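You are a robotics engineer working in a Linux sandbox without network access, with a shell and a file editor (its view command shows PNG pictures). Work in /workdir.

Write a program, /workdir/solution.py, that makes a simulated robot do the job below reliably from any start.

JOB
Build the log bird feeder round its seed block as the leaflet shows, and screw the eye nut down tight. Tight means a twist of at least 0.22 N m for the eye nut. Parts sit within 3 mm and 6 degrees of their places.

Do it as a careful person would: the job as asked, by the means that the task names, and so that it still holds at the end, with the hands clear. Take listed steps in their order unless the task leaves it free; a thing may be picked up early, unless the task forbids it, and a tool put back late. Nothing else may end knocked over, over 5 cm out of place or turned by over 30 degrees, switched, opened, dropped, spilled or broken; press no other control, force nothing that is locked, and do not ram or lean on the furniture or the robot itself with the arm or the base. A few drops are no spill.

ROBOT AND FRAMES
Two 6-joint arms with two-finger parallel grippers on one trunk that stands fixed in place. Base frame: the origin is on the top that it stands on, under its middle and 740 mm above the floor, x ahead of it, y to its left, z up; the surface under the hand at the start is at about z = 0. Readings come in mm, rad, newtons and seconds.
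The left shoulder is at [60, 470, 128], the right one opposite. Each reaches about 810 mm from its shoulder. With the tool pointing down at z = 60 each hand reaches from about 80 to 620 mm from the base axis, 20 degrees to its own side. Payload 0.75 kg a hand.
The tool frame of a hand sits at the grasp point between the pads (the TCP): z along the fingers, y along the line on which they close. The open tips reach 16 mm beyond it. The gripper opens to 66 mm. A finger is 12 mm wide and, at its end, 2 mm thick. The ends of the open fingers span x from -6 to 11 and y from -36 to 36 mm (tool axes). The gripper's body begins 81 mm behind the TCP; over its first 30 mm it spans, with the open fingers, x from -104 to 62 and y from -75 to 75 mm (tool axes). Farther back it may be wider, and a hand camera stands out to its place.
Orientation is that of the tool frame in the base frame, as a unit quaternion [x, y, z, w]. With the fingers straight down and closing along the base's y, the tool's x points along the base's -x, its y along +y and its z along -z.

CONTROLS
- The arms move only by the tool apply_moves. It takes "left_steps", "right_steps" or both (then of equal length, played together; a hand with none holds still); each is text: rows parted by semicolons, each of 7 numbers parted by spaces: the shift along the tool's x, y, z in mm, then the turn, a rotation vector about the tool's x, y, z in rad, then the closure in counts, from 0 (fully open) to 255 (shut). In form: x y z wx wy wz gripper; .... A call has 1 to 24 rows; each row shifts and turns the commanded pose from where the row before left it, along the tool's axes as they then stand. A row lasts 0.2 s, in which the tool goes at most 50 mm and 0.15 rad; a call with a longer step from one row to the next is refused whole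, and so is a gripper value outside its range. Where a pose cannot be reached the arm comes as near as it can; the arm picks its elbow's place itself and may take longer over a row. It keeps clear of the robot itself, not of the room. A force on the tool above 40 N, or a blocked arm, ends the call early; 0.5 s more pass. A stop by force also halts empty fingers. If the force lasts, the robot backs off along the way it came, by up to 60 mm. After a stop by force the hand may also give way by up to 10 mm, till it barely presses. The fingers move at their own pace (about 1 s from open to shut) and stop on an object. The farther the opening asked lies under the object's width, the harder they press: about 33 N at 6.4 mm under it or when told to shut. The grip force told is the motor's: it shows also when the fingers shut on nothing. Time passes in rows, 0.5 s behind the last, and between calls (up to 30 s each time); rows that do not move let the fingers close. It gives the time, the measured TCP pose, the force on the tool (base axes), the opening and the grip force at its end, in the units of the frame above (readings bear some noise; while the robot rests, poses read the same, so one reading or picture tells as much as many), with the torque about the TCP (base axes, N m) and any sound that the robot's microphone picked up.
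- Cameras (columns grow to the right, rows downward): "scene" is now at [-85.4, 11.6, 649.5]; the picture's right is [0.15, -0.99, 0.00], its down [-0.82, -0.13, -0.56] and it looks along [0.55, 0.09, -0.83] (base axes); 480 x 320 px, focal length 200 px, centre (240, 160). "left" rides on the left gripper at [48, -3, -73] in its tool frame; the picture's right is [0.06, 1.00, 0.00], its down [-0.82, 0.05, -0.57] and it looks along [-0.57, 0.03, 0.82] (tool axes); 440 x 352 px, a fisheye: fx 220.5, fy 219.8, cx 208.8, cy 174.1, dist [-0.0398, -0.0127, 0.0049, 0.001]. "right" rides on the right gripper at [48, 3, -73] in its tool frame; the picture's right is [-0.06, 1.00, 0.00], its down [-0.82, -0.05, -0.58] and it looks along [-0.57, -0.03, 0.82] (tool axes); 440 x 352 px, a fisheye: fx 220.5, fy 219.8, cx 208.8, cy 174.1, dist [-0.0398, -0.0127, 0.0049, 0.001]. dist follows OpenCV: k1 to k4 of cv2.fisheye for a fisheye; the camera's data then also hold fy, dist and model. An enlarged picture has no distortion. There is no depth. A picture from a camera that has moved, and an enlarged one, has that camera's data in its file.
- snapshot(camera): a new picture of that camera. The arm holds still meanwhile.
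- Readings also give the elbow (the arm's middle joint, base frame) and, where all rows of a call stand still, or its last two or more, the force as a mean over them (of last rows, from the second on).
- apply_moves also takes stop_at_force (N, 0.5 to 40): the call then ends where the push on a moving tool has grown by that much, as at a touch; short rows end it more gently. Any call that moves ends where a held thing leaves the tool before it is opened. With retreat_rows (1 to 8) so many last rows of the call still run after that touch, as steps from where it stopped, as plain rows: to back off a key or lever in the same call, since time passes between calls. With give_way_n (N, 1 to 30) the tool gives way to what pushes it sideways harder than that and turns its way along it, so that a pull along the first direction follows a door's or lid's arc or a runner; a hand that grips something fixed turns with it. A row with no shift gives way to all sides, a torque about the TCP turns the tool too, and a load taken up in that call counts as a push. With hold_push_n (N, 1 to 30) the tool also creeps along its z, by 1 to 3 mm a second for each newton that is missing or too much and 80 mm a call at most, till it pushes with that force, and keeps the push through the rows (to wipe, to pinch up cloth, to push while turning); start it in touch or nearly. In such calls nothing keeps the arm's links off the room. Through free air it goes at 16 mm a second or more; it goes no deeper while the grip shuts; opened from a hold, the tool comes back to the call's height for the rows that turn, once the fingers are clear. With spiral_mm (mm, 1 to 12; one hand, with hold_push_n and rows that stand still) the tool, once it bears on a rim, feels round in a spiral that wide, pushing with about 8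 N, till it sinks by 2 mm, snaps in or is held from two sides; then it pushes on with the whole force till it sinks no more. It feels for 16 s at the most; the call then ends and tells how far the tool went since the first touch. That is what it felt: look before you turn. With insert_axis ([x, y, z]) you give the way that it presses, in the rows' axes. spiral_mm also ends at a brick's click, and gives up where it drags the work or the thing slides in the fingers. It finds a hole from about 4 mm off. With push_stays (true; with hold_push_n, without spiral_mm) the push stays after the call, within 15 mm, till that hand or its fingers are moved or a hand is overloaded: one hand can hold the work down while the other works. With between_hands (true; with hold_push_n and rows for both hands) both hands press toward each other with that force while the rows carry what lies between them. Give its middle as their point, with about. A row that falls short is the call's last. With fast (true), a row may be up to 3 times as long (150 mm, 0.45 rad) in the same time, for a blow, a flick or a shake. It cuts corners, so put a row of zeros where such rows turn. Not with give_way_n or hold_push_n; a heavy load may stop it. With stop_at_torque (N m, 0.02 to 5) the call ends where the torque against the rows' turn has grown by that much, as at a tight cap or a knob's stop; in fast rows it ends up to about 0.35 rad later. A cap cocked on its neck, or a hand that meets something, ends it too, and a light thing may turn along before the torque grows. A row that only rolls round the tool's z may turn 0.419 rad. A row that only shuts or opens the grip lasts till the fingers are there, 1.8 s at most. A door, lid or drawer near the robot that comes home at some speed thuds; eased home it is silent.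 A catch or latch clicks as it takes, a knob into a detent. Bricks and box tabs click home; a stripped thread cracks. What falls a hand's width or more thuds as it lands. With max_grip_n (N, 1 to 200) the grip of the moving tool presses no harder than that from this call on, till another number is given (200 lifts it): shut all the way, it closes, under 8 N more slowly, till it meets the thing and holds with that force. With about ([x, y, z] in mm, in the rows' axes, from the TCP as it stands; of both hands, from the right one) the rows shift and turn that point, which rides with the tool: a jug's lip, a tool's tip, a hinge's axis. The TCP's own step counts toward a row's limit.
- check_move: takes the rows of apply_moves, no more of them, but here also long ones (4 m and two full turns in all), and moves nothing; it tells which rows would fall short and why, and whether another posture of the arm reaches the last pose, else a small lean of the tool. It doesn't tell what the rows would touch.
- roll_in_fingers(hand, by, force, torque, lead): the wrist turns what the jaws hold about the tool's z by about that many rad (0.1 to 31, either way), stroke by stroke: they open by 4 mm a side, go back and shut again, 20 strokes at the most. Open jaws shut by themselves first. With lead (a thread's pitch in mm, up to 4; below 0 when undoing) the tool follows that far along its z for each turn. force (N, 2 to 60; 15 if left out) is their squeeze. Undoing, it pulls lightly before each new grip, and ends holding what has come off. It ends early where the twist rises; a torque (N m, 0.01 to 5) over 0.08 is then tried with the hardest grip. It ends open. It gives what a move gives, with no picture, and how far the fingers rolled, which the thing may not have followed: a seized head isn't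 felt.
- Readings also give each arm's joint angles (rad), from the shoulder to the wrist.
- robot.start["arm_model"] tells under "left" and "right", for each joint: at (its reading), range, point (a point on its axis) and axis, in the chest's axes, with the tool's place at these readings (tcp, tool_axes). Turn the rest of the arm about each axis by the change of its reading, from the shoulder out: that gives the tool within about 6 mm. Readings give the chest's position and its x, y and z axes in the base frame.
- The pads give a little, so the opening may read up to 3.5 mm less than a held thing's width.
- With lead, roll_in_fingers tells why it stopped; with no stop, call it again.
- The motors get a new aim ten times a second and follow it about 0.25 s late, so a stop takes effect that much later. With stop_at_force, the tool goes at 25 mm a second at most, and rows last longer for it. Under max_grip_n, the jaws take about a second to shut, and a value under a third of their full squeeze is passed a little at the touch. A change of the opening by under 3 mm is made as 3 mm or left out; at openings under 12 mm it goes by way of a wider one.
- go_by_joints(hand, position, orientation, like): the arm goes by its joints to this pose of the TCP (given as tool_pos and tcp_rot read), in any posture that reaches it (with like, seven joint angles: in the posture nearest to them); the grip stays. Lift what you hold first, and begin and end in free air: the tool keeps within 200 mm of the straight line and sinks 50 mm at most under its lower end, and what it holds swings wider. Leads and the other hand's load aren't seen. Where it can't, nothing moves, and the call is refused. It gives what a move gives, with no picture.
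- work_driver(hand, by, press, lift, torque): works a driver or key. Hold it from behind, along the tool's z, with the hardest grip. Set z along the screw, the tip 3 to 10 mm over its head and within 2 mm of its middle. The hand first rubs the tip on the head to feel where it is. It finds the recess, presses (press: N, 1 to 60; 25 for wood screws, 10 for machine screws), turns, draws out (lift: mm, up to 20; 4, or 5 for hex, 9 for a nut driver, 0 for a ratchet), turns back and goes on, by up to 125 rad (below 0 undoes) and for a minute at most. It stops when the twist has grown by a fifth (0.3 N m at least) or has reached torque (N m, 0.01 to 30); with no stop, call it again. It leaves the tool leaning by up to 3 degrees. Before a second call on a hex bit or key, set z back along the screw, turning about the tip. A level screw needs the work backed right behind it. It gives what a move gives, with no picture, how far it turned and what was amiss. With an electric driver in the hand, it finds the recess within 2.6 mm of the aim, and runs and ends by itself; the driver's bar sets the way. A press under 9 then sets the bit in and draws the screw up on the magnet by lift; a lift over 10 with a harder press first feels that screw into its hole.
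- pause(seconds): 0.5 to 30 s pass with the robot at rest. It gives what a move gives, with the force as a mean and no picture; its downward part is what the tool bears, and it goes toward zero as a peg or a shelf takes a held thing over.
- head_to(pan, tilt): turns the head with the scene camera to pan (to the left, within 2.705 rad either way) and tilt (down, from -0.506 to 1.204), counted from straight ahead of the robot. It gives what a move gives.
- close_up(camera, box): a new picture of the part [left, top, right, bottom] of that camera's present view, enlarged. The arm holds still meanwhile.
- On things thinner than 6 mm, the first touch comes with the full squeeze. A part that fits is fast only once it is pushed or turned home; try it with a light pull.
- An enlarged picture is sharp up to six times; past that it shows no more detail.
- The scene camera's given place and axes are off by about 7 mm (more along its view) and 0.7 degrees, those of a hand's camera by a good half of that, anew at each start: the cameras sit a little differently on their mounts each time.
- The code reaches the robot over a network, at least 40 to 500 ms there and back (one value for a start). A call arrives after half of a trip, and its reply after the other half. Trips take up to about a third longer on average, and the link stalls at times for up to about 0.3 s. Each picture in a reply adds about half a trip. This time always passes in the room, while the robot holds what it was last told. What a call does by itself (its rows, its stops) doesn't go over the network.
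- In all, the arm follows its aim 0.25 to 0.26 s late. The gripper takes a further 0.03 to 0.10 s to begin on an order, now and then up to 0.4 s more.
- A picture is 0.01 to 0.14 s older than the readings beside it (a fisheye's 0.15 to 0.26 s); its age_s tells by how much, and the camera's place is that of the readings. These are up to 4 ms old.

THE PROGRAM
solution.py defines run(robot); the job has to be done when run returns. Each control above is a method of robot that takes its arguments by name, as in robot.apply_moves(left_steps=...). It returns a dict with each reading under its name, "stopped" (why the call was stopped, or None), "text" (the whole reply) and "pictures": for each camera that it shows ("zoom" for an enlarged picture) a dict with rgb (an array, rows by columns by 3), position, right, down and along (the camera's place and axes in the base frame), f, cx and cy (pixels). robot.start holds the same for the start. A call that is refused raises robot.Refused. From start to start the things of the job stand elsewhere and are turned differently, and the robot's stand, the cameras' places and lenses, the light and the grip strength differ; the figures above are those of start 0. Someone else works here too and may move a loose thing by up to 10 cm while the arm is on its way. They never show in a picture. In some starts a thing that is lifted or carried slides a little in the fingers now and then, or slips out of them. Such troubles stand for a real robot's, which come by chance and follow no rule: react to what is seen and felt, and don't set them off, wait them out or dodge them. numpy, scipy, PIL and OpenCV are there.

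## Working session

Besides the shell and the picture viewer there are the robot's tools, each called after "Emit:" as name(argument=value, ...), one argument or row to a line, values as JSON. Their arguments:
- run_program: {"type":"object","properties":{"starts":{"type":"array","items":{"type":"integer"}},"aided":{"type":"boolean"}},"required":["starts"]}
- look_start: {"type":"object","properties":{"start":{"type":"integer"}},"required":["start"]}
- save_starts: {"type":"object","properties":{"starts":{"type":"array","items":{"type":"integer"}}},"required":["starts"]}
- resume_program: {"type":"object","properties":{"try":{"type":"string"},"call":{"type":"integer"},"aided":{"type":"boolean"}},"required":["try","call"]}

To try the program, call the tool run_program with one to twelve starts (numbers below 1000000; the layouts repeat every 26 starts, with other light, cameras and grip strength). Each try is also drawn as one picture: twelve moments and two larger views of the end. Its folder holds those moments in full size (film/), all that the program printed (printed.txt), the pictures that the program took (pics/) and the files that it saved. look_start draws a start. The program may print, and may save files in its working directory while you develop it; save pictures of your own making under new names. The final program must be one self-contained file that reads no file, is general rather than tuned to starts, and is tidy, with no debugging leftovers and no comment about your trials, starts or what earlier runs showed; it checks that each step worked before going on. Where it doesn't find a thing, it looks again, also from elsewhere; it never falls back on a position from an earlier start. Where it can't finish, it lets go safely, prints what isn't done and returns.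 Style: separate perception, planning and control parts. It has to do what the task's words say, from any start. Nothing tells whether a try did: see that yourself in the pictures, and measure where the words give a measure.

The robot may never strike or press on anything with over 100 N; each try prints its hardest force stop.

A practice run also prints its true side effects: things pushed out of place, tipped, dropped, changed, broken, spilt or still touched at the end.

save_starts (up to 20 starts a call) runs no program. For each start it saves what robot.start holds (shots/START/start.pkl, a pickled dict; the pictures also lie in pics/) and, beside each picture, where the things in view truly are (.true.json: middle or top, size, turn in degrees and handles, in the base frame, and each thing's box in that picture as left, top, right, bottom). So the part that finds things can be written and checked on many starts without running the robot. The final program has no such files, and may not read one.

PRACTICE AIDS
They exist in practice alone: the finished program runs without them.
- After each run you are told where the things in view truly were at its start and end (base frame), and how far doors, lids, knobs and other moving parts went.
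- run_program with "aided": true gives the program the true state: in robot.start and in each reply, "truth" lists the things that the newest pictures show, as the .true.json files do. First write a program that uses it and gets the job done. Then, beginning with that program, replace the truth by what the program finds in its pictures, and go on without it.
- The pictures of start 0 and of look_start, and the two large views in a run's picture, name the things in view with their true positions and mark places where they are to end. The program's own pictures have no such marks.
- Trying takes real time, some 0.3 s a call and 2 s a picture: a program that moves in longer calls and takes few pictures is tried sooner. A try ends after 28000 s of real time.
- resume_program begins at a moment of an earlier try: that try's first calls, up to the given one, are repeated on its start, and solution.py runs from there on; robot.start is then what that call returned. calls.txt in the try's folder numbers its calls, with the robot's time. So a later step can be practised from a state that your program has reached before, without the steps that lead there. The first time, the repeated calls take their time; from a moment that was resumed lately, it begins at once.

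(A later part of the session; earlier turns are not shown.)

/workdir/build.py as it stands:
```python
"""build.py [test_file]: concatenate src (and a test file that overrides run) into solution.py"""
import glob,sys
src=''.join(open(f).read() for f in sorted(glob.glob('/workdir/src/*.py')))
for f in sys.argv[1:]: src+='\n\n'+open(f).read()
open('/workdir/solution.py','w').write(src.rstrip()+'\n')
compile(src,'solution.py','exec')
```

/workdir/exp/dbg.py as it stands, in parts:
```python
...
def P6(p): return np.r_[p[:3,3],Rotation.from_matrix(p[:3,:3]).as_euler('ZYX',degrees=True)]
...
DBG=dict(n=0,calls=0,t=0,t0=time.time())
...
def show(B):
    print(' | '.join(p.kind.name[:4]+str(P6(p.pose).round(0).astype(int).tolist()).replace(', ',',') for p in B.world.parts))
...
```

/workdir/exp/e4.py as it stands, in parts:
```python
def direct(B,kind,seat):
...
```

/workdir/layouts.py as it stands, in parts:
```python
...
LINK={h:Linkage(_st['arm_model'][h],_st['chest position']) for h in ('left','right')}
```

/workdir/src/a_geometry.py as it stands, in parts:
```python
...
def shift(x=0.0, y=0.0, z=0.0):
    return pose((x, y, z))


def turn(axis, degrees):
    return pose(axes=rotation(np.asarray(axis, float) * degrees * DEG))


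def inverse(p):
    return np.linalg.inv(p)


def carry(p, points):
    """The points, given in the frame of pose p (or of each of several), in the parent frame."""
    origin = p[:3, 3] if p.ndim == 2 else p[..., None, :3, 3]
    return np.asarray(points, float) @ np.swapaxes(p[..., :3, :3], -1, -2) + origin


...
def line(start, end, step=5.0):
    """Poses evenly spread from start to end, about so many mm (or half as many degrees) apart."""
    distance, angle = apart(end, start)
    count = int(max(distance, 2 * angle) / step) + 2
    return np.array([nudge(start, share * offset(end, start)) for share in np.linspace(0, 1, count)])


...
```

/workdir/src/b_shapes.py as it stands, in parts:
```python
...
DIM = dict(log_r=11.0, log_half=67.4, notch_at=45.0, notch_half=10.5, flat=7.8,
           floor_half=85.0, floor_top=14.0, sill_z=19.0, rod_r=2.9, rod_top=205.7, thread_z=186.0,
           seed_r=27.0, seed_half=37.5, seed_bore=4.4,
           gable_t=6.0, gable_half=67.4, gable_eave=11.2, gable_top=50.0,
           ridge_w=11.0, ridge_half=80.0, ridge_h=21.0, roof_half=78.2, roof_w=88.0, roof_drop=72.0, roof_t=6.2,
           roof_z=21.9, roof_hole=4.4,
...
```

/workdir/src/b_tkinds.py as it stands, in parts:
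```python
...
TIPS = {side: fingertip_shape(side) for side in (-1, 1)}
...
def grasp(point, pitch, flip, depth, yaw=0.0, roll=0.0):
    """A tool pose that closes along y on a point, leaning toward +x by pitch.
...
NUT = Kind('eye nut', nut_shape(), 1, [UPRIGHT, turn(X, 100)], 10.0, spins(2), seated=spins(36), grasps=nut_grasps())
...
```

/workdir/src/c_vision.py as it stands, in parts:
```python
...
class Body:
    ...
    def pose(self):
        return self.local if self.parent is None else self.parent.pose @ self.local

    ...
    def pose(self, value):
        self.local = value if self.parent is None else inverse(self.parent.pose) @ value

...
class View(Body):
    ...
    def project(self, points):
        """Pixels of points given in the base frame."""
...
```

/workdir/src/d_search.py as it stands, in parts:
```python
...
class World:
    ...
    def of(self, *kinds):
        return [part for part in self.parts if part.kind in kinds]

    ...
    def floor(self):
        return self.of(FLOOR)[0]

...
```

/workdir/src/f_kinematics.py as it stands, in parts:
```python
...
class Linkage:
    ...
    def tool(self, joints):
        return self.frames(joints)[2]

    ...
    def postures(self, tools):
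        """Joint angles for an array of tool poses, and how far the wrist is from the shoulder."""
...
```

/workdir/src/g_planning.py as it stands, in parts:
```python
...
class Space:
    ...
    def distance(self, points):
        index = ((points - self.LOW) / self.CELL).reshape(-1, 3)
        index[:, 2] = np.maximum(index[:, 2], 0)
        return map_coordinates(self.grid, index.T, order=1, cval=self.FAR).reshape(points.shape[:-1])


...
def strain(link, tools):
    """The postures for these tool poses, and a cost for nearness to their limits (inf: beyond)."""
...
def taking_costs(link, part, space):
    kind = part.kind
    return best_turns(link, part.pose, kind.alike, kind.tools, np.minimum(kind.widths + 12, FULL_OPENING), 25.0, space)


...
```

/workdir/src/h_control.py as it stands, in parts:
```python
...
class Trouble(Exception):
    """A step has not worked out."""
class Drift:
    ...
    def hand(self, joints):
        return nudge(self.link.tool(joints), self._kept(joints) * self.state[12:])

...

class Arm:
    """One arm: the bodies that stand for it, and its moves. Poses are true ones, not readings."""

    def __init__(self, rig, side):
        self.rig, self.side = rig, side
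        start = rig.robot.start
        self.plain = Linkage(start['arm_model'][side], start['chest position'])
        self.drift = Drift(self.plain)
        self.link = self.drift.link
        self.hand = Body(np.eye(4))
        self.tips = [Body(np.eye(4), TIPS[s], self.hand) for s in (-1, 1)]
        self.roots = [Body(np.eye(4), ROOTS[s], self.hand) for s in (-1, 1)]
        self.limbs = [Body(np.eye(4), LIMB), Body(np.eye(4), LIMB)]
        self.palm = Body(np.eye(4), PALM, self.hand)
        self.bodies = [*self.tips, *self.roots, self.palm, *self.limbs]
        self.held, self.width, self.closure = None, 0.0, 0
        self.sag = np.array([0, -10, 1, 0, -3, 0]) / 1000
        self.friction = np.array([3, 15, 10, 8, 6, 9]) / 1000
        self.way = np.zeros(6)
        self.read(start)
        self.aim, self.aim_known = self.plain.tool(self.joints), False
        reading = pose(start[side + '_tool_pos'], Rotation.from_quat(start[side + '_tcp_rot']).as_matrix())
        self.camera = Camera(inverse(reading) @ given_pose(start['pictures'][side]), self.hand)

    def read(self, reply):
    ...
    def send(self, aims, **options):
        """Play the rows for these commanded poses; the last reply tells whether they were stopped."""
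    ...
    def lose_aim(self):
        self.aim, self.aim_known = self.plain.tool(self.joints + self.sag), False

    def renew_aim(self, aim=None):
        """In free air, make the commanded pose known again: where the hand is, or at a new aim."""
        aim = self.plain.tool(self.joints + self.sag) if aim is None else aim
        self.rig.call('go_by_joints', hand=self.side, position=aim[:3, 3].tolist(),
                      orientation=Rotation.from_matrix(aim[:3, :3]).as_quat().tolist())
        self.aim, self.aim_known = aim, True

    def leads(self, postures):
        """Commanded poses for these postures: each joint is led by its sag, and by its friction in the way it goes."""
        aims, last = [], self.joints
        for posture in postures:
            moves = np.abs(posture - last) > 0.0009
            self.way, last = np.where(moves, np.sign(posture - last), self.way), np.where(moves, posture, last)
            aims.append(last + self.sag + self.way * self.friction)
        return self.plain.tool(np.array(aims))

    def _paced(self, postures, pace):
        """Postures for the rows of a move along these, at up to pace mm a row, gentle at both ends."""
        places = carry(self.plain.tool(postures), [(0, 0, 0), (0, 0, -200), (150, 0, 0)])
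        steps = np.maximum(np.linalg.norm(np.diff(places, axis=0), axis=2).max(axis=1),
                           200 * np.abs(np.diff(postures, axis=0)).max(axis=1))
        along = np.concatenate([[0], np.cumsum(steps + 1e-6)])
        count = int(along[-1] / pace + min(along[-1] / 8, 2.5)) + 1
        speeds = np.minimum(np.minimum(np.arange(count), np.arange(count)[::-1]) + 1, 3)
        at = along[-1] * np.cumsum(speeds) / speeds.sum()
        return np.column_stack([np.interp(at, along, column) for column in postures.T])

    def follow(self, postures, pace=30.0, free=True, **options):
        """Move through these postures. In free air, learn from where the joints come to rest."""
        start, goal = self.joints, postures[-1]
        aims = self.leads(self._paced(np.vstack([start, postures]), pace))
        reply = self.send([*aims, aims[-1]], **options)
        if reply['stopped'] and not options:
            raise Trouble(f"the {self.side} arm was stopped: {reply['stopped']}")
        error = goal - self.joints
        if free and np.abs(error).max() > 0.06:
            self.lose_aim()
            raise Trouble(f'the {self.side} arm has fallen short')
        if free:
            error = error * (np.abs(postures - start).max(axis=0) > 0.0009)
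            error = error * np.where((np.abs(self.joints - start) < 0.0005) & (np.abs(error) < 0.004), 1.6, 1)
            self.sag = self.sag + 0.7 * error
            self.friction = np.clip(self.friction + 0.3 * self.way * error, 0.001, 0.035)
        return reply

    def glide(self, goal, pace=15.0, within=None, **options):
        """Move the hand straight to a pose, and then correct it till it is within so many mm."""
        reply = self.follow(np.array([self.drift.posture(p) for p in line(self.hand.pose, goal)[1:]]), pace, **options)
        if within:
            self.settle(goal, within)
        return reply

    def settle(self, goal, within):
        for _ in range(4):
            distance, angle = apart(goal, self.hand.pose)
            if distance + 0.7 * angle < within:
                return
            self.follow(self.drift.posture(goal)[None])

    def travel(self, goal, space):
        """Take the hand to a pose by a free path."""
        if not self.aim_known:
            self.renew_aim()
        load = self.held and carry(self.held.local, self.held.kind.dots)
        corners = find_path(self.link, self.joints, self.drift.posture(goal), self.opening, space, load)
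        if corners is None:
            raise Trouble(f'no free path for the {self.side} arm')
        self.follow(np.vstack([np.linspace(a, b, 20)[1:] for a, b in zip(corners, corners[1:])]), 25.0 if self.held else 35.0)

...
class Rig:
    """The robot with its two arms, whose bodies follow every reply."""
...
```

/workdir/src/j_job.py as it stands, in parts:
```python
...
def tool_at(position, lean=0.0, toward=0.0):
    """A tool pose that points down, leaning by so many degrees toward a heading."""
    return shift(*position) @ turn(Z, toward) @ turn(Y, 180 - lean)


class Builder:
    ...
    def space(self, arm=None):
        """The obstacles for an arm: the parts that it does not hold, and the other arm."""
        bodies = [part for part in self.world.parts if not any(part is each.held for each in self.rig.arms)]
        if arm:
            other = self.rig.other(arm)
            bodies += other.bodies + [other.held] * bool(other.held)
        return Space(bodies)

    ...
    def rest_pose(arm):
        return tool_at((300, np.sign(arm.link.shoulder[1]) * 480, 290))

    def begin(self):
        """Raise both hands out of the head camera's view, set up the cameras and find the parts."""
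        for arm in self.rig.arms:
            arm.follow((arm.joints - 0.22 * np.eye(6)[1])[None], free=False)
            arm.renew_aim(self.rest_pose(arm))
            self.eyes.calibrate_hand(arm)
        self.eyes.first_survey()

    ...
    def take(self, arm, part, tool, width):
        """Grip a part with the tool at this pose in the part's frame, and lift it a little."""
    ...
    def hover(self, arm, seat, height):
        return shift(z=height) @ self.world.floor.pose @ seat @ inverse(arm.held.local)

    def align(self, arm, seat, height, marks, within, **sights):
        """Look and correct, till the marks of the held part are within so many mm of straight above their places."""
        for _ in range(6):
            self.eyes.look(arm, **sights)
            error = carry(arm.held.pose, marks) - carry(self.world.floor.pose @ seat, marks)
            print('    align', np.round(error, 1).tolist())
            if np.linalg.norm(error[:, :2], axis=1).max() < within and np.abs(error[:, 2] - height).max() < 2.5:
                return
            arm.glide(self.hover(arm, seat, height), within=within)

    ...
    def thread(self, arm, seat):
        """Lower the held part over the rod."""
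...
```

```bash
cd /workdir && cat > t18.py <<'E'
import pickle,numpy as np,sys
np.set_printoptions(precision=1,suppress=True,linewidth=250,formatter={'float':lambda v:'%6.1f'%v})
d=sys.argv[1]
JL=pickle.load(open(d+'/joints.pkl','rb'));FL=pickle.load(open(d+'/goals.pkl','rb'))
for side,q0,cmd,q1,call,held in JL:
    if call in FL and int(sys.argv[2])<=call<=int(sys.argv[3]):
        g=FL[call]
        print(call,side[0],int(held),'%2d'%len(cmd),'want',(g-q0)[:]*1000,'err',(g-q1)*1000,'cmd-q',(cmd[-1]-q1)*1000)
E
python3 t18.py runs/015_start1 28 100
```

```text
28 l 0 20 want [ 963.6  983.4 -670.4 -953.6 -354.6 1662.0] err [  -3.4  -11.6   -1.4   -2.6    3.4   -5.0] cmd-q [  -0.4   -6.6  -10.4  -10.6   -5.6    4.0]
30 l 0 12 want [ -82.7  153.1   50.9  -54.8 -196.6  129.1] err [   0.3    1.1   -8.1  -10.8    9.4   -6.9] cmd-q [  -4.1   -5.5  -18.6   -4.7    3.8   -2.9]
32 l 0  6 want [ -39.2   54.5  -46.1  -26.2  -22.6  -20.8] err [  -0.2   -1.5   -3.1    9.8   -1.6    7.2] cmd-q [  -4.2   -7.0  -21.7   -5.2    2.2   -6.5]
33 l 0  2 want [  -0.2   -1.5   -3.1    9.8   -1.6    7.2] err [  -0.2   -1.5    3.9   -0.2   -1.6   -4.8] cmd-q [  -4.2  -31.3  -17.8   -0.1    0.6   -4.8]
34 l 0  4 want [ -17.6   17.7   -8.3   -5.4  -19.2   -7.5] err [   3.4    0.7    2.7   -1.4   -0.2    4.5] cmd-q [  -0.8   -7.2  -15.0   -6.7   -0.6   -3.9]
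35 l 0  2 want [   3.4    0.7    2.7   -1.4   -0.2    4.5] err [   3.4   -1.3  -13.3   -1.4    1.8    2.5] cmd-q [   4.5   -9.2   -4.7   -8.1    1.4    0.1]
36 l 0  3 want [   3.4   -1.3  -13.3   -1.4    1.8    2.5] err [  -5.6   -1.3   14.7    1.6   -7.2   -0.5] cmd-q [   1.0  -33.1   -5.6   -7.4   -0.8   -0.4]
37 l 0  2 want [  -5.6   -1.3   14.7    1.6   -7.2   -0.5] err [  -5.6   -1.3    2.7    1.6   -3.2   -4.5] cmd-q [  -6.6  -35.2    3.9    0.6   -6.6   -4.4]
38 l 0  2 want [  -5.6   -1.3    2.7    1.6   -3.2   -4.5] err [   3.4   -1.3   -4.3   -7.4    3.8    0.5] cmd-q [  -3.2  -37.2   -0.4   -5.9   -2.8   -3.1]
40 l 1  6 want [  -0.2  -35.6  -19.8   19.1   29.5  -50.7] err [  -0.2   -4.6  -11.8    0.1    6.5    1.3] cmd-q [  -3.2  -42.6  -18.1   -5.8    6.0   -1.8]
42 l 1 25 want [-113.5 -687.8  331.9 1623.2 -337.7 -2500.2] err [  -0.5   12.2   -4.1   13.2   -3.7   -0.2] cmd-q [  -3.6  -30.4   -9.2    7.3   -3.9   -2.0]
44 l 1  7 want [  69.7  185.6 -106.1   -4.0 -121.5   12.2] err [  -0.3   -4.4    6.9   17.0   -8.5   -7.8] cmd-q [  -0.3  -11.0  -12.8   13.0  -12.4   -7.6]
47 l 1  4 want [  -1.2  -14.1   68.5   72.6  -63.6  -65.7] err [  -1.2   -9.1    7.5   -3.4    1.4    1.3] cmd-q [  -4.7  -41.2    1.1   11.2  -11.0   -6.0]
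48 l 1  2 want [  -1.2   -9.1    7.5   -3.4    1.4    1.3] err [   0.8    0.9   -4.5   -3.4   -5.6    2.3] cmd-q [  -4.9  -40.3   -3.4    6.8   -3.9   -2.1]
49 l 1  2 want [   0.8    0.9   -4.5   -3.4   -5.6    2.3] err [   0.8    7.9   -4.5    1.6    9.4    2.3] cmd-q [  -4.9  -33.3  -16.1    6.3   -3.9    0.3]
50 l 1  2 want [   0.8    7.9   -4.5    1.6    9.4    2.3] err [   0.8    7.9   -4.5   -5.4    1.4   -0.7] cmd-q [  -4.9   -6.4  -20.6    5.2    1.2    1.1]
51 l 1  2 want [   0.8    7.9   -4.5   -5.4    1.4   -0.7] err [   4.8   -0.1   -1.5   -7.4   -0.6    6.3] cmd-q [  -0.9   -6.5  -22.1   -3.7    0.6    8.1]
54 l 1  3 want [   9.2   -3.4   -1.5  -30.7   -7.4   35.2] err [   5.2   -3.4    5.5    0.3   -4.4   14.2] cmd-q [   4.4  -40.6  -16.5   -3.4   -7.9   15.2]
55 l 1  2 want [   5.2   -3.4    5.5    0.3   -4.4   14.2] err [   0.2    3.6    0.5    0.3    2.6   -1.8] cmd-q [   4.6  -39.0   -4.9   -3.4   -5.3   13.4]
56 l 1  2 want [   0.2    3.6    0.5    0.3    2.6   -1.8] err [   0.2    1.6   -4.5    6.3    1.6    5.2] cmd-q [   4.6   -5.6   -9.9    2.6    1.5    5.9]
57 l 1  2 want [   0.2    1.6   -4.5    6.3    1.6    5.2] err [  -1.8   -2.4   -4.5    2.3   -2.4   -9.8] cmd-q [   2.6   -7.9  -20.8    5.2   -0.8    5.6]
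58 l 1  2 want [  -1.8   -2.4   -4.5    2.3   -2.4   -9.8] err [   7.2    1.6    2.5   -7.7   -4.4    5.2] cmd-q [   4.5  -37.6  -18.3   -2.5   -9.9    7.1]
61 l 1  3 want [  11.4    0.3    5.2  -20.2  -10.9   23.7] err [  -4.6    3.3   -3.8    5.8    9.1   -0.3] cmd-q [   3.0  -34.6   -9.5    0.3   -0.8    8.1]
62 l 1  2 want [  -4.6    3.3   -3.8    5.8    9.1   -0.3] err [  -4.6    2.3   -1.8    3.8    0.1   -4.3] cmd-q [  -2.7   -5.0  -21.6    4.9    1.2    4.2]
63 l 1  2 want [  -4.6    2.3   -1.8    3.8    0.1   -4.3] err [   0.4   -3.7    3.2   -1.2   -1.9   -2.3] cmd-q [  -2.3   -8.7  -18.4    3.7   -0.8    3.9]
64 l 1  2 want [   0.4   -3.7    3.2   -1.2   -1.9   -2.3] err [   0.4   -3.7    3.2    7.8   -6.9   -4.3] cmd-q [  -2.3  -41.9   -5.8    7.9   -7.7   -0.4]
65 l 1  2 want [   0.4   -3.7    3.2    7.8   -6.9   -4.3] err [   0.4    7.3    1.2    7.8   -3.9   -5.3] cmd-q [  -2.3  -36.8   -2.7   16.2  -11.6   -5.6]
68 l 1  3 want [  -5.8   13.8   -9.3   27.3   17.3  -35.6] err [   0.2    2.8   -7.3   -5.7    5.3    2.4] cmd-q [  -2.1   -5.3  -23.3   10.5    2.2   -3.2]
69 l 1  2 want [   0.2    2.8   -7.3   -5.7    5.3    2.4] err [   0.2   -0.2   -2.3   -5.7    3.3    2.4] cmd-q [  -2.1   -5.5  -25.6    1.5    5.5    6.8]
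72 l 1  2 want [   3.4   -5.5    6.0  -17.8  -12.9   17.7] err [   3.4   -2.5   -3.0   -4.8    1.1    1.7] cmd-q [   5.7  -38.2   -9.6   -3.3   -7.1    9.9]
73 l 1  2 want [   3.4   -2.5   -3.0   -4.8    1.1    1.7] err [  -3.6    3.5    6.0   11.2   -6.9   -8.3] cmd-q [   4.2  -34.8  -20.9    7.8   -0.9    1.6]
74 l 1  2 want [  -3.6    3.5    6.0   11.2   -6.9   -8.3] err [   1.4   -3.5    1.0   -4.8    3.1    3.7] cmd-q [   0.1   -8.6   -6.3    5.9   -6.7   -0.7]
75 l 1  2 want [   1.4   -3.5    1.0   -4.8    3.1    3.7] err [  -3.6   -3.5    3.0    6.2   -8.9   -6.3] cmd-q [   1.2  -39.7   -3.3   11.1   -8.5   -3.2]
76 l 1  2 want [  -3.6   -3.5    3.0    6.2   -8.9   -6.3] err [  -3.6    3.5    3.0    4.2   -1.9   -5.3] cmd-q [  -4.9  -38.3   -0.3   15.4  -12.2   -9.5]
79 l 1  2 want [   2.9    0.1    6.0  -15.3  -13.4   25.7] err [   2.9    1.1    2.0   -8.3   -3.4   10.7] cmd-q [   1.8  -37.3    3.5    2.5  -15.6    6.4]
80 l 1  2 want [   2.9    1.1    2.0   -8.3   -3.4   10.7] err [   0.9    1.1  -10.0    5.7    9.6   -5.3] cmd-q [   4.4   -8.4   -6.5    8.2   -6.1    1.1]
81 l 1  2 want [   0.9    1.1  -10.0    5.7    9.6   -5.3] err [  -2.1    1.1   -5.0   -6.3    5.6    4.7] cmd-q [   1.4   -6.6  -25.5    8.0    0.2   -2.6]
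82 l 1  2 want [  -2.1    1.1   -5.0   -6.3    5.6    4.7] err [   0.9    0.1    2.0    0.7    3.6   -0.3] cmd-q [  -3.9   -5.8  -23.5    6.3    3.7    2.7]
83 l 1  2 want [   0.9    0.1    2.0    0.7    3.6   -0.3] err [   2.9    0.1    0.0   -3.3   -4.4    1.7] cmd-q [  -1.9   -5.8   -7.6    2.3   -0.7    4.7]
86 l 1  2 want [   1.3    0.5   -0.1    1.4   -3.1   -6.0] err [  -2.7   -1.5   -1.1    0.4   -3.1    1.0] cmd-q [   2.0   -7.8   -8.6    8.7   -8.6   -1.8]
87 l 1  2 want [  -2.7   -1.5   -1.1    0.4   -3.1    1.0] err [  -0.7    0.5    5.9    3.4    1.9  -11.0] cmd-q [  -5.8  -36.4  -17.6   11.7   -8.7   -8.0]
88 l 1  2 want [  -0.7    0.5    5.9    3.4    1.9  -11.0] err [  -0.7    1.5   -3.1    3.4    4.9   -4.0] cmd-q [  -5.8  -35.4   -8.3   12.1    2.9  -12.1]
89 l 1  5 want [  -0.7    8.6   40.2   42.9  -35.7  -53.6] err [  -0.7   -1.4    5.2   -2.1    3.3    7.4] cmd-q [  -5.8   -7.1   -3.2   12.0   -3.4   -4.7]
91 l 1 10 want [   2.4   30.0  129.1  169.6 -128.1 -184.5] err [   0.4   -0.0    2.1   -7.4    0.9   12.5] cmd-q [   1.8   -5.6   -6.2    6.8   -5.8    0.4]
93 l 1 13 want [  -0.4   80.0   99.6  336.0  -99.6 -366.3] err [  -1.4   -0.0    3.6    0.0   -0.6    6.7] cmd-q [   0.7   -5.7   -4.8   14.1   -7.4   -5.5]
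95 l 1 14 want [  -2.8  109.0   53.5  379.0  -31.2 -396.8] err [   0.2    1.0   -2.5  -32.0    7.8   31.2] cmd-q [  -4.8   -4.7  -10.8  -17.9    1.2   19.1]
97 l 1 13 want [  -2.0   21.1   18.4  136.1   15.8 -139.5] err [   1.0    0.1    4.4   -4.9    1.8    8.5] cmd-q [  -4.7   -6.3   -4.6    9.2    4.1   -3.6]
99 l 0  7 want [ -35.1 -121.3  127.3  -18.3   27.8   -4.4] err [   1.9    2.7    7.3  -18.3   -0.2   21.6] cmd-q [  -3.8  -33.6   -1.0   -9.7    2.7   13.9]
```

```bash
cd /workdir && cat > exp/e5.py <<'E'
import pickle
def run(robot):
    rig=Rig(robot);out=[]
    rs=np.random.default_rng(1)
    for arm in rig.arms:
        arm.follow((arm.joints - 0.22 * np.eye(6)[1])[None], free=False)
        arm.renew_aim(Builder.rest_pose(arm))
    for arm in rig.arms:
        s=np.sign(arm.link.shoulder[1])
        arm.renew_aim(tool_at((450,s*60,280),45,-s*50))
        base=arm.plain.postures(arm.aim)[0]
        cmd=base.copy();way=np.zeros(6);goal=base.copy()
        H=np.array([4,16,9,7,6,8])/1000
        for prof in ([1,1],[.5,.75,.88,.95,1,1],[.4,.62,.77,.87,.93,.97,1,1]):
            for k in range(16):
                m=rs.uniform(2,9,6)*rs.choice([-1,1],6)/1000
                goal=goal+m;new=goal+np.sign(m)*H
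                aims=arm.plain.tool(np.array([cmd+(new-cmd)*p for p in prof]));q0=arm.joints
                r=arm.send(aims);cmd=new
                out.append((arm.side,len(prof),m,cmd,q0,arm.joints,r[arm.side+'_tool_pos'],r[arm.side+'_tcp_rot']))
        arm.renew_aim(Builder.rest_pose(arm))
    pickle.dump(out,open('out.pkl','wb'))
E
python3 build.py exp/e5.py
```

```text
(no output)
```

Emit:
run_program(
  starts=[1],
)

```text
start 1: the program ran to its end; ended at 194 s after 104 calls; force stops 0; side effects: none; picture: runs/016_start1/film.png
truly, at the start (base frame, mm): feeder floor middle [447.0, 13.0, 103.0], turned 99.0 degrees; notched log middle [598.0, -336.0, 26.0], turned 90.0 degrees; notched log middle [598.0, -184.0, 26.0], turned 90.0 degrees; notched log middle [554.0, -336.0, 26.0], turned 90.0 degrees; notched log middle [554.0, -184.0, 26.0], turned 90.0 degrees; notched log middle [510.0, -336.0, 26.0], turned 90.0 degrees; notched log middle [510.0, -184.0, 26.0], turned 90.0 degrees; notched log middle [466.0, -336.0, 26.0], turned 90.0 degrees; notched log middle [466.0, -184.0, 26.0], turned 90.0 degrees; notched log middle [422.0, -336.0, 26.0], turned 90.0 degrees; notched log middle [422.0, -184.0, 26.0], turned 90.0 degrees; seed block middle [591.0, 172.0, 49.0], turned 91.0 degrees; gable middle [458.0, 150.0, 46.0], turned -179.0 degrees; gable middle [458.0, 194.0, 46.0], turned -179.0 degrees; feeder roof middle [455.0, 366.0, 47.0], turned -176.0 degrees; copper collar middle [590.0, 262.0, 16.0], turned 91.0 degrees
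truly, at the end (base frame, mm): feeder floor middle [447.0, 13.0, 103.0], turned 99.0 degrees; notched log middle [598.0, -336.0, 26.0], turned 90.0 degrees; notched log middle [598.0, -184.0, 26.0], turned 90.0 degrees; notched log middle [554.0, -336.0, 26.0], turned 90.0 degrees; notched log middle [554.0, -184.0, 26.0], turned 90.0 degrees; notched log middle [510.0, -336.0, 26.0], turned 90.0 degrees; notched log middle [510.0, -184.0, 26.0], turned 90.0 degrees; notched log middle [466.0, -336.0, 26.0], turned 90.0 degrees; notched log middle [466.0, -184.0, 26.0], turned 90.0 degrees; notched log middle [422.0, -336.0, 26.0], turned 90.0 degrees; notched log middle [422.0, -184.0, 26.0], turned 90.0 degrees; seed block middle [591.0, 172.0, 49.0], turned 91.0 degrees; gable middle [458.0, 150.0, 46.0], turned -179.0 degrees; gable middle [458.0, 194.0, 46.0], turned -179.0 degrees; feeder roof middle [455.0, 366.0, 47.0], turned -176.0 degrees; copper collar middle [590.0, 262.0, 16.0], turned 91.0 degrees
```

```bash
cd /workdir && cat > t19.py <<'E'
from layouts import *
np.set_printoptions(precision=1,suppress=True,linewidth=250,formatter={'float':lambda v:'%6.1f'%v})
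out=pickle.load(open(sys.argv[1]+'/out.pkl','rb'))
for side in ('left','right'):
    for n in sorted({o[1] for o in out}):
        R=[o for o in out if o[0]==side and o[1]==n][1:]
        m=np.array([o[2] for o in R]);d=np.array([o[3]-o[5] for o in R])*1000
        print(side,n,'pos mean',np.array([d[m[:,j]>0,j].mean() for j in range(6)]),'sd',np.array([d[m[:,j]>0,j].std() for j in range(6)]))
        print(side,n,'neg mean',np.array([d[m[:,j]<0,j].mean() for j in range(6)]),'sd',np.array([d[m[:,j]<0,j].std() for j in range(6)]))
for o in out[32:48]:
    print(o[2]*1000,'moved',(o[5]-o[4])*1000,'cmd-q',(o[3]-o[5])*1000,LINK[o[0]].tool(o[5])[:3,3]-o[6])
E
python3 t19.py runs/016_start1
```

```text
left 2 pos mean [   1.9   -5.2   -3.4    5.6   -0.1    0.6] sd [   2.0    2.3    3.4    2.6    2.7    2.8]
left 2 neg mean [  -4.1  -32.8  -13.2   -1.7   -3.2   -1.8] sd [   1.9    3.4    1.9    3.9    4.5    5.4]
left 6 pos mean [   1.0   -7.9    0.1    4.1   -0.7    1.1] sd [   1.0    1.6    3.6    3.1    3.2    5.1]
left 6 neg mean [  -3.1  -35.0  -13.2   -1.0   -5.0   -5.1] sd [   1.0    2.8    2.5    2.3    2.8    3.0]
left 8 pos mean [   1.6   -8.5   -1.3    2.6   -2.3    2.3] sd [   1.3    1.5    1.5    3.4    2.5    3.2]
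left 8 neg mean [  -3.3  -36.6   -9.1    1.2   -4.0   -2.5] sd [   1.6    1.5    2.1    2.6    2.7    2.5]
right 2 pos mean [   1.5   -4.6   -5.7    3.3    1.1    2.6] sd [   1.5    2.5    4.3    3.8    2.3    3.2]
right 2 neg mean [  -1.6  -29.1  -20.2    0.6   -4.2   -2.4] sd [   1.6    1.8    3.9    3.0    3.6    6.0]
right 6 pos mean [   1.7   -7.2    0.9    3.3   -4.7    2.2] sd [   1.6    1.0    2.6    2.8    2.8    3.6]
right 6 neg mean [  -3.3  -33.9   -8.8   -1.3  -10.5   -2.4] sd [   1.3    1.6    1.8    4.9    2.4    5.3]
right 8 pos mean [   2.3   -4.9   -2.0    3.8   -2.8    3.6] sd [   1.9    2.7    3.7    3.1    3.7    1.7]
right 8 neg mean [  -3.2  -31.8  -11.2   -0.7   -6.9   -0.7] sd [   1.1    2.2    3.6    3.9    4.0    3.6]
[  -6.7    6.9    3.1    2.2   -2.5   -8.8] moved [ -10.0    7.0    2.0    2.0    0.0  -26.0] cmd-q [  -3.9   -9.4   -0.6    1.1   -4.4   -2.4] [  -0.2   -0.4    0.4]
[   7.3   -2.5   -3.2   -3.9    5.9    5.9] moved [   8.0   -5.0  -12.0  -12.0   16.0   17.0] cmd-q [   3.4  -38.9   -9.8   -4.8   -2.6    2.5] [   0.5   -0.1   -0.8]
[   8.8    5.2   -7.9   -2.4    4.7   -5.9] moved [  11.0    5.0   -7.0  -11.0    5.0  -16.0] cmd-q [   1.2   -6.7  -10.7    3.8   -2.9   -3.5] [   0.2    0.1   -0.2]
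[   8.6   -6.5    6.1    2.5   -2.4   -3.5] moved [   9.0  -10.0   15.0   18.0  -16.0   -8.0] cmd-q [   0.8  -35.2   -1.6    2.3   -1.2    1.1] [   0.1   -0.7    0.3]
[  -4.6   -2.4    6.5    2.3   -2.5    2.6] moved [  -9.0   -2.0    4.0    7.0    0.0   14.0] cmd-q [  -2.7  -35.6    0.9   -2.4   -3.7    5.6] [   0.4   -0.4   -0.2]
[  -3.9    4.0    7.8   -7.2   -2.9    7.6] moved [  -4.0    9.0   12.0  -27.0   -2.0   17.0] cmd-q [  -2.6   -8.7   -3.3    3.4   -4.6   -3.7] [   0.0   -0.2   -0.2]
[   3.4   -3.7   -5.5    5.7    5.4   -5.8] moved [   9.0   -7.0  -19.0   16.0   18.0  -19.0] cmd-q [  -0.2  -37.4   -7.8    7.0   -5.3   -6.5] [  -0.0   -0.2   -0.3]
[  -8.4    5.6    4.1   -3.2   -5.4   -4.6] moved [ -12.0    7.0   15.0  -10.0  -19.0   -7.0] cmd-q [  -4.6   -6.8   -0.6   -0.2   -3.6   -4.2] [  -0.1   -0.4    0.5]
[  -7.8   -2.4   -7.8   -7.7   -8.5   -6.7] moved [  -9.0   -6.0  -17.0   -9.0   -6.0  -12.0] cmd-q [  -3.5  -35.1   -9.4    1.1   -6.1    1.2] [   0.2   -0.2    0.5]
[  -6.4   -4.7    6.7   -3.4   -4.5    5.8] moved [  -5.0   -5.0   17.0   -2.0  -10.0   19.0] cmd-q [  -4.9  -34.8   -1.7   -0.3   -0.6    4.0] [   0.3   -0.2   -0.4]
[  -6.8   -7.8    4.5   -8.6    7.7   -8.9] moved [  -7.0   -7.0    2.0   -9.0   19.0  -16.0] cmd-q [  -4.7  -35.6    0.8    0.1    0.1   -4.9] [   0.4    0.0    0.4]
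[   6.3    3.8    2.7   -5.3    6.5   -4.7] moved [   9.0   11.0    7.0   -5.0    5.0  -10.0] cmd-q [   0.6  -10.9   -3.5   -0.3    1.6    0.4] [   0.3   -0.4   -0.3]
[   7.7    5.3    3.9   -4.0   -8.6    8.7] moved [   7.0    3.0    2.0   -9.0  -10.0   22.0] cmd-q [   1.3   -8.6   -1.6    4.7   -9.1    3.2] [  -0.1   -0.3    0.1]
[   3.5   -4.3    5.8    4.8   -4.5   -8.8] moved [   1.0   -7.0    5.0   20.0   -7.0  -19.0] cmd-q [   3.8  -37.9   -0.8    3.5   -6.5   -2.6] [   0.6   -0.0    0.8]
[  -2.6    3.5   -8.9   -7.1   -8.1   -2.3] moved [  -7.0    7.0  -16.0  -20.0  -14.0   -3.0] cmd-q [   0.2   -9.4  -11.7    2.5   -0.6   -2.0] [   0.6    0.2   -0.6]
[   7.0   -4.2   -5.6   -3.8    4.7   -5.7] moved [  13.0   -7.0  -12.0   -5.0   21.0   -4.0] cmd-q [   2.1  -38.5   -5.3    3.6   -4.9   -3.7] [   0.4    0.0   -0.2]
```

```bash
cd /workdir && cat > exp/e5.py <<'E'
import pickle
def run(robot):
    rig=Rig(robot);out=[]
    for arm in rig.arms:
        arm.follow((arm.joints - 0.22 * np.eye(6)[1])[None], free=False)
        arm.renew_aim(Builder.rest_pose(arm))
    arm=rig.arms[0];s=1
    arm.renew_aim(tool_at((450,s*60,280),45,-s*50))
    base=arm.plain.postures(arm.aim)[0]
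    def go(tag,cmds):
        r=arm.send(arm.plain.tool(np.array(cmds)));out.append((tag,(cmds[-1]-base)*1000,(arm.joints-base)*1000))
    for k in range(4): go('still',[base])
    for k in list(range(0,40,2))+list(range(40,-20,-2)): go('ramp',[base+k/1000])
    for k in range(6):
        go('A',[base-0.03]*2);go('B',[base-0.03+0.05*p for p in (.4,.62,.77,.87,.93,.97,1,1)])
    for k in range(6): go('still',[base+0.02])
    for k in range(20,40,2): go('q1',[base+0.02+np.eye(6)[0]*(k-20)/1000])
    pickle.dump(out,open('out.pkl','wb'))
E
python3 build.py exp/e5.py
```

```text
(no output)
```

Emit:
run_program(
  starts=[1],
)

```text
start 1: the program ran to its end; ended at 103 s after 87 calls; force stops 0; side effects: none; picture: runs/017_start1/film.png
truly, at the start (base frame, mm): feeder floor middle [447.0, 13.0, 103.0], turned 99.0 degrees; notched log middle [598.0, -336.0, 26.0], turned 90.0 degrees; notched log middle [598.0, -184.0, 26.0], turned 90.0 degrees; notched log middle [554.0, -336.0, 26.0], turned 90.0 degrees; notched log middle [554.0, -184.0, 26.0], turned 90.0 degrees; notched log middle [510.0, -336.0, 26.0], turned 90.0 degrees; notched log middle [510.0, -184.0, 26.0], turned 90.0 degrees; notched log middle [466.0, -336.0, 26.0], turned 90.0 degrees; notched log middle [466.0, -184.0, 26.0], turned 90.0 degrees; notched log middle [422.0, -336.0, 26.0], turned 90.0 degrees; notched log middle [422.0, -184.0, 26.0], turned 90.0 degrees; seed block middle [591.0, 172.0, 49.0], turned 91.0 degrees; gable middle [458.0, 150.0, 46.0], turned -179.0 degrees; gable middle [458.0, 194.0, 46.0], turned -179.0 degrees; feeder roof middle [455.0, 366.0, 47.0], turned -176.0 degrees; copper collar middle [590.0, 262.0, 16.0], turned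 91.0 degrees
truly, at the end (base frame, mm): feeder floor middle [447.0, 13.0, 103.0], turned 99.0 degrees; notched log middle [598.0, -336.0, 26.0], turned 90.0 degrees; notched log middle [598.0, -184.0, 26.0], turned 90.0 degrees; notched log middle [554.0, -336.0, 26.0], turned 90.0 degrees; notched log middle [554.0, -184.0, 26.0], turned 90.0 degrees; notched log middle [510.0, -336.0, 26.0], turned 90.0 degrees; notched log middle [510.0, -184.0, 26.0], turned 90.0 degrees; notched log middle [466.0, -336.0, 26.0], turned 90.0 degrees; notched log middle [466.0, -184.0, 26.0], turned 90.0 degrees; notched log middle [422.0, -336.0, 26.0], turned 90.0 degrees; notched log middle [422.0, -184.0, 26.0], turned 90.0 degrees; seed block middle [591.0, 172.0, 49.0], turned 91.0 degrees; gable middle [458.0, 150.0, 46.0], turned -179.0 degrees; gable middle [458.0, 194.0, 46.0], turned -179.0 degrees; feeder roof middle [455.0, 366.0, 47.0], turned -176.0 degrees; copper collar middle [590.0, 262.0, 16.0], turned 91.0 degrees
```

```bash
cd /workdir && python3 -c "
import pickle,numpy as np
np.set_printoptions(precision=1,suppress=True,linewidth=250,formatter={'float':lambda v:'%4.0f'%v})
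for t,c,q in pickle.load(open('runs/017_start1/out.pkl','rb')): print(t,'%3.0f'%c[0],q)
"
```

```text
still   0 [   2    7   12   -4    7    0]
still   0 [   2    7   12   -4    7    0]
still   0 [   2    7   10   -4    7    0]
still   0 [   2    7   10   -4    5    0]
ramp   0 [   2    7   10   -4    5    0]
ramp   2 [   2    9   10   -4    5    0]
ramp   4 [   2    9   10    3    4    0]
ramp   6 [   2   14   10    5    5    2]
ramp   8 [   6   14   10    5    5    9]
ramp  10 [   8   14   19    7    4   11]
ramp  12 [   8   16   19   15   12    4]
ramp  14 [   9   21   19   15   16   11]
ramp  16 [  13   21   19   15   19   18]
ramp  18 [  16   23   22   14   17   19]
ramp  20 [  16   26   24   19   21   18]
ramp  22 [  18   30   24   20   23   21]
ramp  24 [  20   32   24   26   23   18]
ramp  26 [  27   32   27   20   26   28]
ramp  28 [  29   33   34   20   26   30]
ramp  30 [  29   33   34   20   26   32]
ramp  32 [  30   37   36   26   30   35]
ramp  34 [  30   40   38   40   31   26]
ramp  36 [  34   42   38   38   38   32]
ramp  38 [  36   44   45   38   37   33]
ramp  40 [  37   44   52   38   37   37]
ramp  38 [  37   47   48   38   44   37]
ramp  36 [  37   47   45   38   45   37]
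ramp  34 [  36   47   45   38   37   32]
ramp  32 [  32   47   43   38   37   28]
ramp  30 [  29   47   41   38   37   23]
ramp  28 [  29   47   36   29   37   28]
ramp  26 [  29   47   31   27   37   26]
ramp  24 [  25   47   29   26   33   21]
ramp  22 [  25   47   29   24   30   21]
ramp  20 [  22   46   24   22   28   21]
ramp  18 [  16   46   24   26   26   11]
ramp  16 [  15   46   24   24   21    7]
ramp  14 [  15   46   24   15   17   13]
ramp  12 [  15   44   24   14   17   14]
ramp  10 [  11   44   13   14   24    9]
ramp   8 [   8   44   13   15   16    0]
ramp   6 [   8   42   12    1   16   11]
ramp   4 [   6   40   10    1   14    7]
ramp   2 [   6   39   10    3   12    4]
ramp   0 [   4   33    8    3    5   -3]
ramp  -2 [   1   32    8   -6    5    0]
ramp  -4 [  -1   32    8   -6    2   -5]
ramp  -6 [  -5   30    3   -7    2   -3]
ramp  -8 [  -6   28   -2   -6    0   -8]
ramp -10 [  -6   28   -6   -7    2  -10]
ramp -12 [ -12   19   -6  -16   -9   -8]
ramp -14 [ -12   19   -7  -14   -9  -10]
ramp -16 [ -13   19   -9  -14   -9  -14]
ramp -18 [ -15   18  -13  -14   -7  -19]
A -30 [ -27    5  -18  -27  -19  -28]
B  20 [  16   28   22   19   19   19]
A -30 [ -31    4  -18  -25  -19  -26]
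B  20 [  16   28   22   19   19   16]
A -30 [ -31    2  -16  -27  -21  -29]
B  20 [  18   25   27   17   16   18]
A -30 [ -29    5  -25  -32  -19  -22]
B  20 [  20   26   27   14   19   25]
A -30 [ -31    7  -25  -32  -16  -26]
B  20 [  16   26   24   15   17   21]
A -30 [ -34   -2  -13  -23  -26  -29]
B  20 [  18   25   22   14   23   23]
still  20 [  18   25   24   12   23   23]
still  20 [  18   25   24   12   23   23]
still  20 [  18   26   24   12   23   23]
still  20 [  18   26   24   12   23   23]
still  20 [  18   26   24   12   23   23]
still  20 [  18   26   24   12   23   23]
q1  20 [  18   26   24   12   23   23]
q1  22 [  20   26   24   12   23   25]
q1  24 [  20   26   26   19   21   18]
q1  26 [  22   28   26   17   19   19]
q1  28 [  23   28   26   17   19   21]
q1  30 [  25   28   26   17   21   18]
q1  32 [  27   28   26   17   23   18]
q1  34 [  29   28   26   17   23   18]
q1  36 [  32   30   26   15   23   21]
q1  38 [  32   30   26   22   23   14]
```

```bash
cd /workdir
python3 - <<'E'
import re
p='/workdir/src/h_control.py';s=open(p).read()
s=s.replace('''class Arm:
    """One arm''','''class Play:
    """How far each joint's command must lead it: by its sag, and by its friction in the way that it goes."""

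    SCATTER = np.array([1.6, 2.2, 2.8, 3.3, 3.0, 3.3]) / 1000
    LEAST_MOVE = np.array([0.9, 0.9, 1.0, 2.4, 1.8, 3.5]) / 1000

    def __init__(self):
        self.state = np.array([[0, -12, -2, 0, -3, 0], [2.5, 14, 6, 2.5, 2.5, 3]]).T / 1000
        self.covariance = np.array([np.diag([0.012, 0.4 * friction]) ** 2 for friction in self.state[:, 1]])
        self.way = np.zeros(6)

    @property
    def sag(self):
        return self.state[:, 0]

    def loosen(self, change):
        """Allow for a change of the load that the joints bear."""
        self.covariance[:, 0, 0] += (change * np.array([0.15, 1, 1, 0.8, 0.6, 0.4])) ** 2

    def commands(self, start, postures):
        """Commands for these postures. A joint that need not move is left in the middle of its play."""
        self.way, commands = np.zeros(6), []
        for posture in postures:
            moves = np.abs(posture - start) > self.LEAST_MOVE
            self.way, start = np.where(moves, np.sign(posture - start), self.way), np.where(moves, posture, start)
            commands.append(start + self.sag + self.way * self.state[:, 1])
        return np.array(commands)

    def learn(self, start, goal, end):
        """Take in where the joints have come to rest after a move through free air."""
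        self.loosen(0.0007 + 0.012 * min(np.abs(goal - start).max(), 1.0))
        error = goal - end + 0.002 * self.way * (np.abs(end - start) < 0.0005)
        for k in np.flatnonzero((self.way != 0) | (np.abs(error) > 0.005)):
            basis = np.array([1, self.way[k] or -np.sign(error[k])])
            spread = self.covariance[k] @ basis
            gain = spread / (basis @ spread + self.SCATTER[k] ** 2)
            self.state[k] += gain * (error[k] + (self.way[k] - basis[1]) * self.state[k, 1])
            self.covariance[k] += np.diag([0, 0.0002 ** 2]) - np.outer(gain, spread)


class Arm:
    """One arm''')
s=s.replace('''        self.sag = np.array([0, -10, 1, 0, -3, 0]) / 1000
        self.friction = np.array([3, 15, 10, 8, 6, 9]) / 1000
        self.way = np.zeros(6)
''','''        self.play = Play()
''')
s=s.replace('self.joints + self.sag','self.joints + self.play.sag')
a=s.index('    def leads(');b=s.index('    def _paced(')
s=s[:a]+s[b:]
a=s.index('    def follow(');b=s.index('    def travel(')
s=s[:a]+'''    def follow(self, postures, pace=30.0, free=True, **options):
        """Move through these postures. In free air, learn from where the joints come to rest."""
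        start, goal = self.joints, postures[-1]
        aims = self.plain.tool(self.play.commands(start, self._paced(np.vstack([start, postures]), pace)))
        reply = self.send([*aims, aims[-1]], **options)
        if reply['stopped'] and not options:
            raise Trouble(f"the {self.side} arm was stopped: {reply['stopped']}")
        if free and np.abs(goal - self.joints).max() > 0.07:
            self.lose_aim()
            raise Trouble(f'the {self.side} arm has fallen short')
        if free:
            self.play.learn(start, goal, self.joints)
        return reply

    def trace(self, poses, pace=15.0, **options):
        """Move the hand through these poses."""
        return self.follow(np.array([self.drift.posture(p) for p in poses]), pace, **options)

    def glide(self, goal, pace=15.0, within=None, **options):
        """Move the hand straight to a pose, and then correct it till it is within so many mm."""
        reply = self.trace(line(self.hand.pose, goal)[1:], pace, **options)
        if within:
            self.settle(goal, within)
        return reply

    def settle(self, goal, within, marks=((0, 0, 0), (0, 0, -40), (0, 40, 0))):
        """Correct the hand till some points of it are within so many mm across, and twice that in height."""
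        for attempt in range(10):
            error = (carry(goal, marks) - carry(self.hand.pose, marks)) * (1, 1, 0.5)
            if np.linalg.norm(error, axis=1).max() < within * (1 + attempt / 10):
                return
            self.trace([goal])

'''+s[b:]
open(p,'w').write(s)
E
cat > t20.py <<'E'
from layouts import *
# width at which closing fingers first meet the nut, for candidate grasps
sh=NUT.shape;pts=np.vstack([sh.skin,sh.points,sh.corners])
def close(tool,sh,pts):
    loc=carry(inverse(tool),pts);res=[]
    for side in (-1,1):
        for w in np.arange(40,0,-0.25):
            d=TIPS[side].distance(loc-(0,side*w,0))
            if d.min()<0: res.append((w,pts[d<0.3].min(0),pts[d<0.3].max(0)));break
    return res
for pitch in (45,55,65,75,85):
  for h in (4,6.5):
    print('boss',pitch,h,close(grasp((0,0,h),pitch,0,3,yaw=90),sh,pts)[0])
for pitch in (30,45,60,75):
    print('ring',pitch,close(grasp((0,0,26),pitch,0,15),sh,pts)[0])
for rod in [(447,13),(490,-54),(490,20),(410,95)]:
  for side in LINK:
    for pitch in (20,25,30,35,40,50,60,70,80):
        yaws=np.arange(-180,180,5)
        T=np.array([shift(*rod,200)@turn(Z,y)@grasp((0,0,26),pitch,0,15) for y in yaws])
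        q,c=strain(LINK[side],T);T2=T@turn(Z,180);q2,c2=strain(LINK[side],T2)
        print(rod,side,pitch,''.join('#' if a<3 else '+' if np.isfinite(a) else '.' for a in c),''.join('#' if a<3 else '+' if np.isfinite(a) else '.' for a in c2)) if np.isfinite(np.r_[c,c2]).any() and rod[1] in (13,20) and side=='left' else 0
E
python3 t20.py
```

```text
boss 45 4 (np.float64(11.5), array([12.5 ,  0.68, 15.03]), array([13.47,  2.91, 18.38]))
boss 45 6.5 (np.float64(13.0), array([13.83,  0.68, 16.77]), array([14.49,  2.91, 21.24]))
boss 55 4 (np.float64(9.75), array([10.62,  1.93, 13.89]), array([11.46,  3.01, 15.57]))
boss 55 6.5 (np.float64(11.5), array([12.11,  0.26, 14.52]), array([13.39,  2.91, 17.59]))
boss 65 4 (np.float64(8.75), array([ 8.61, -2.61,  0.  ]), array([ 8.96,  1.75, 10.08]))
boss 65 6.5 (np.float64(10.5), array([10.97,  0.68, 13.5 ]), array([11.83,  1.94, 14.54]))
boss 75 4 (np.float64(8.75), array([ 8.56, -2.74,  0.  ]), array([ 8.96,  0.88, 10.08]))
boss 75 6.5 (np.float64(8.75), array([ 8.56, -2.74,  0.92]), array([10.79,  1.94, 14.01]))
boss 85 4 (np.float64(8.75), array([ 8.56, -2.74,  0.  ]), array([ 8.96,  1.09, 10.08]))
boss 85 6.5 (np.float64(8.75), array([ 8.56, -2.74,  0.92]), array([ 9.23,  1.8 , 12.73]))
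ring 30 (np.float64(8.5), array([-3.43, -8.61, 11.  ]), array([-2.61, -8.27, 11.  ]))
ring 45 (np.float64(3.25), array([-12.46,  -3.43,  12.84]), array([-3.27, -3.11, 21.97]))
ring 60 (np.float64(3.25), array([-13.63,  -3.43,  14.45]), array([-6.31, -2.98, 25.18]))
ring 75 (np.float64(3.25), array([-14.26,  -3.43,  16.84]), array([-8.92, -2.98, 28.45]))
(447, 13) left 20 ........................................................................ .............................................................###........
(447, 13) left 25 .......................................................######...######.. .......................................................###############..
(447, 13) left 30 .....................................................########...######## .....................................................###################
(447, 13) left 35 ##.................................................##########...######## ##.................................................#####################
(447, 13) left 40 ###................................................###########..######## ###................................................#####################
(447, 13) left 50 ####.............................................#############.######### ####.............................................#######################
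(447, 13) left 60 #####...........................................##############.######### #####...........................................########################
(447, 13) left 70 #####...........................................#############...######## #####...........................................#############...########
(447, 13) left 80 ######.........................................###############.######### ######.........................................###############.#########
(490, 20) left 30 .........................................................#####...####... .........................................................############...
(490, 20) left 35 .......................................................#######..######## .......................................................#################
(490, 20) left 40 #....................................................#########..######## #....................................................###################
(490, 20) left 50 ###.................................................###########.######## ###.................................................####################
(490, 20) left 60 ####..............................................#############.######## ####..............................................######################
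(490, 20) left 70 #####.............................................############...####### #####.............................................############...#######
(490, 20) left 80 #####............................................##############.######## #####............................................##############.########
```

```bash
cd /workdir && python3 - <<'E'
p='/workdir/src/j_job.py';s=open(p).read()
s=s.replace("arm.glide(self.hover(arm, seat, height), within=within)","arm.settle(self.hover(arm, seat, height), 0.8 * within, carry(arm.held.local, marks))")
open(p,'w').write(s)
p='/workdir/exp/e4.py';s=open(p).read()
open('/workdir/exp/direct.py','w').write(s[:s.index('def run(')])
E
cat > exp/e6.py <<'E'
def tell(tag,B,arm):
    r=B.rig.call('close_up',camera='scene',box=BOX);im=r['pictures']['zoom']['rgb']
    h=B.rig.call('close_up',camera=arm.side,box=[120,90,320,290])['pictures']['zoom']['rgb']
    DBG['k']=DBG.get('k',0)+1
    cv2.imwrite('T%02d.jpg'%DBG['k'],np.hstack([im,cv2.resize(h,(320,320))])[:,:,::-1])
    print('T',DBG['k'],'c',DBG['calls'],tag,'hand',P6(arm.hand.pose),'open',arm.opening,[t for t in r.get('truth',[]) if t['name']=='eye nut'])
def run(robot):
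    global BOX
    B=Builder(robot)
    try:
        B.begin();show(B)
        rod=carry(B.world.floor.pose,215*Z);c=B.eyes.wide.project(rod).astype(int);BOX=[int(v) for v in (c[0]-40,c[1]-27,c[0]+41,c[1]+27)]
        arm=B.rig.arms[0];part=B.world.of(NUT)[0];sp=B.space()
        NUT.tools=np.array([grasp((0,0,26),40,180,13)]);NUT.widths=np.array([7.]);NUT.costs=np.zeros(1)
        c,poses=taking_costs(arm.link,part,sp);print(c)
        tool=inverse(part.pose)@poses[0]@NUT.tools[0]
        B.take(arm,part,tool,7.0)
        seat=inverse(B.world.floor.pose)@shift(*carry(B.world.floor.pose,DIM['rod_top']*Z))@turn(Z,0)@NUT.tools[0]@inverse(tool)
        B.thread(arm,seat);tell('hover',B,arm)
        arm.glide(B.hover(arm,seat,-5),pace=2,free=False);tell('down',B,arm);print(DBG['last']['text'])
        r=arm.trace([B.world.floor.pose@shift(z=-6)@turn(Z,-a)@seat@inverse(arm.held.local) for a in range(0,91,3)],pace=14,free=False);print(r['text'])
        tell('turned',B,arm)
        arm.spread(30);tell('open',B,arm)
    except Exception: traceback.print_exc(file=__import__('sys').stdout)
    for a in B.rig.arms: print(a.side,a.play.state.T*1000)
E
python3 build.py exp/dbg.py exp/direct.py exp/e6.py
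```

```text
(no output)
```

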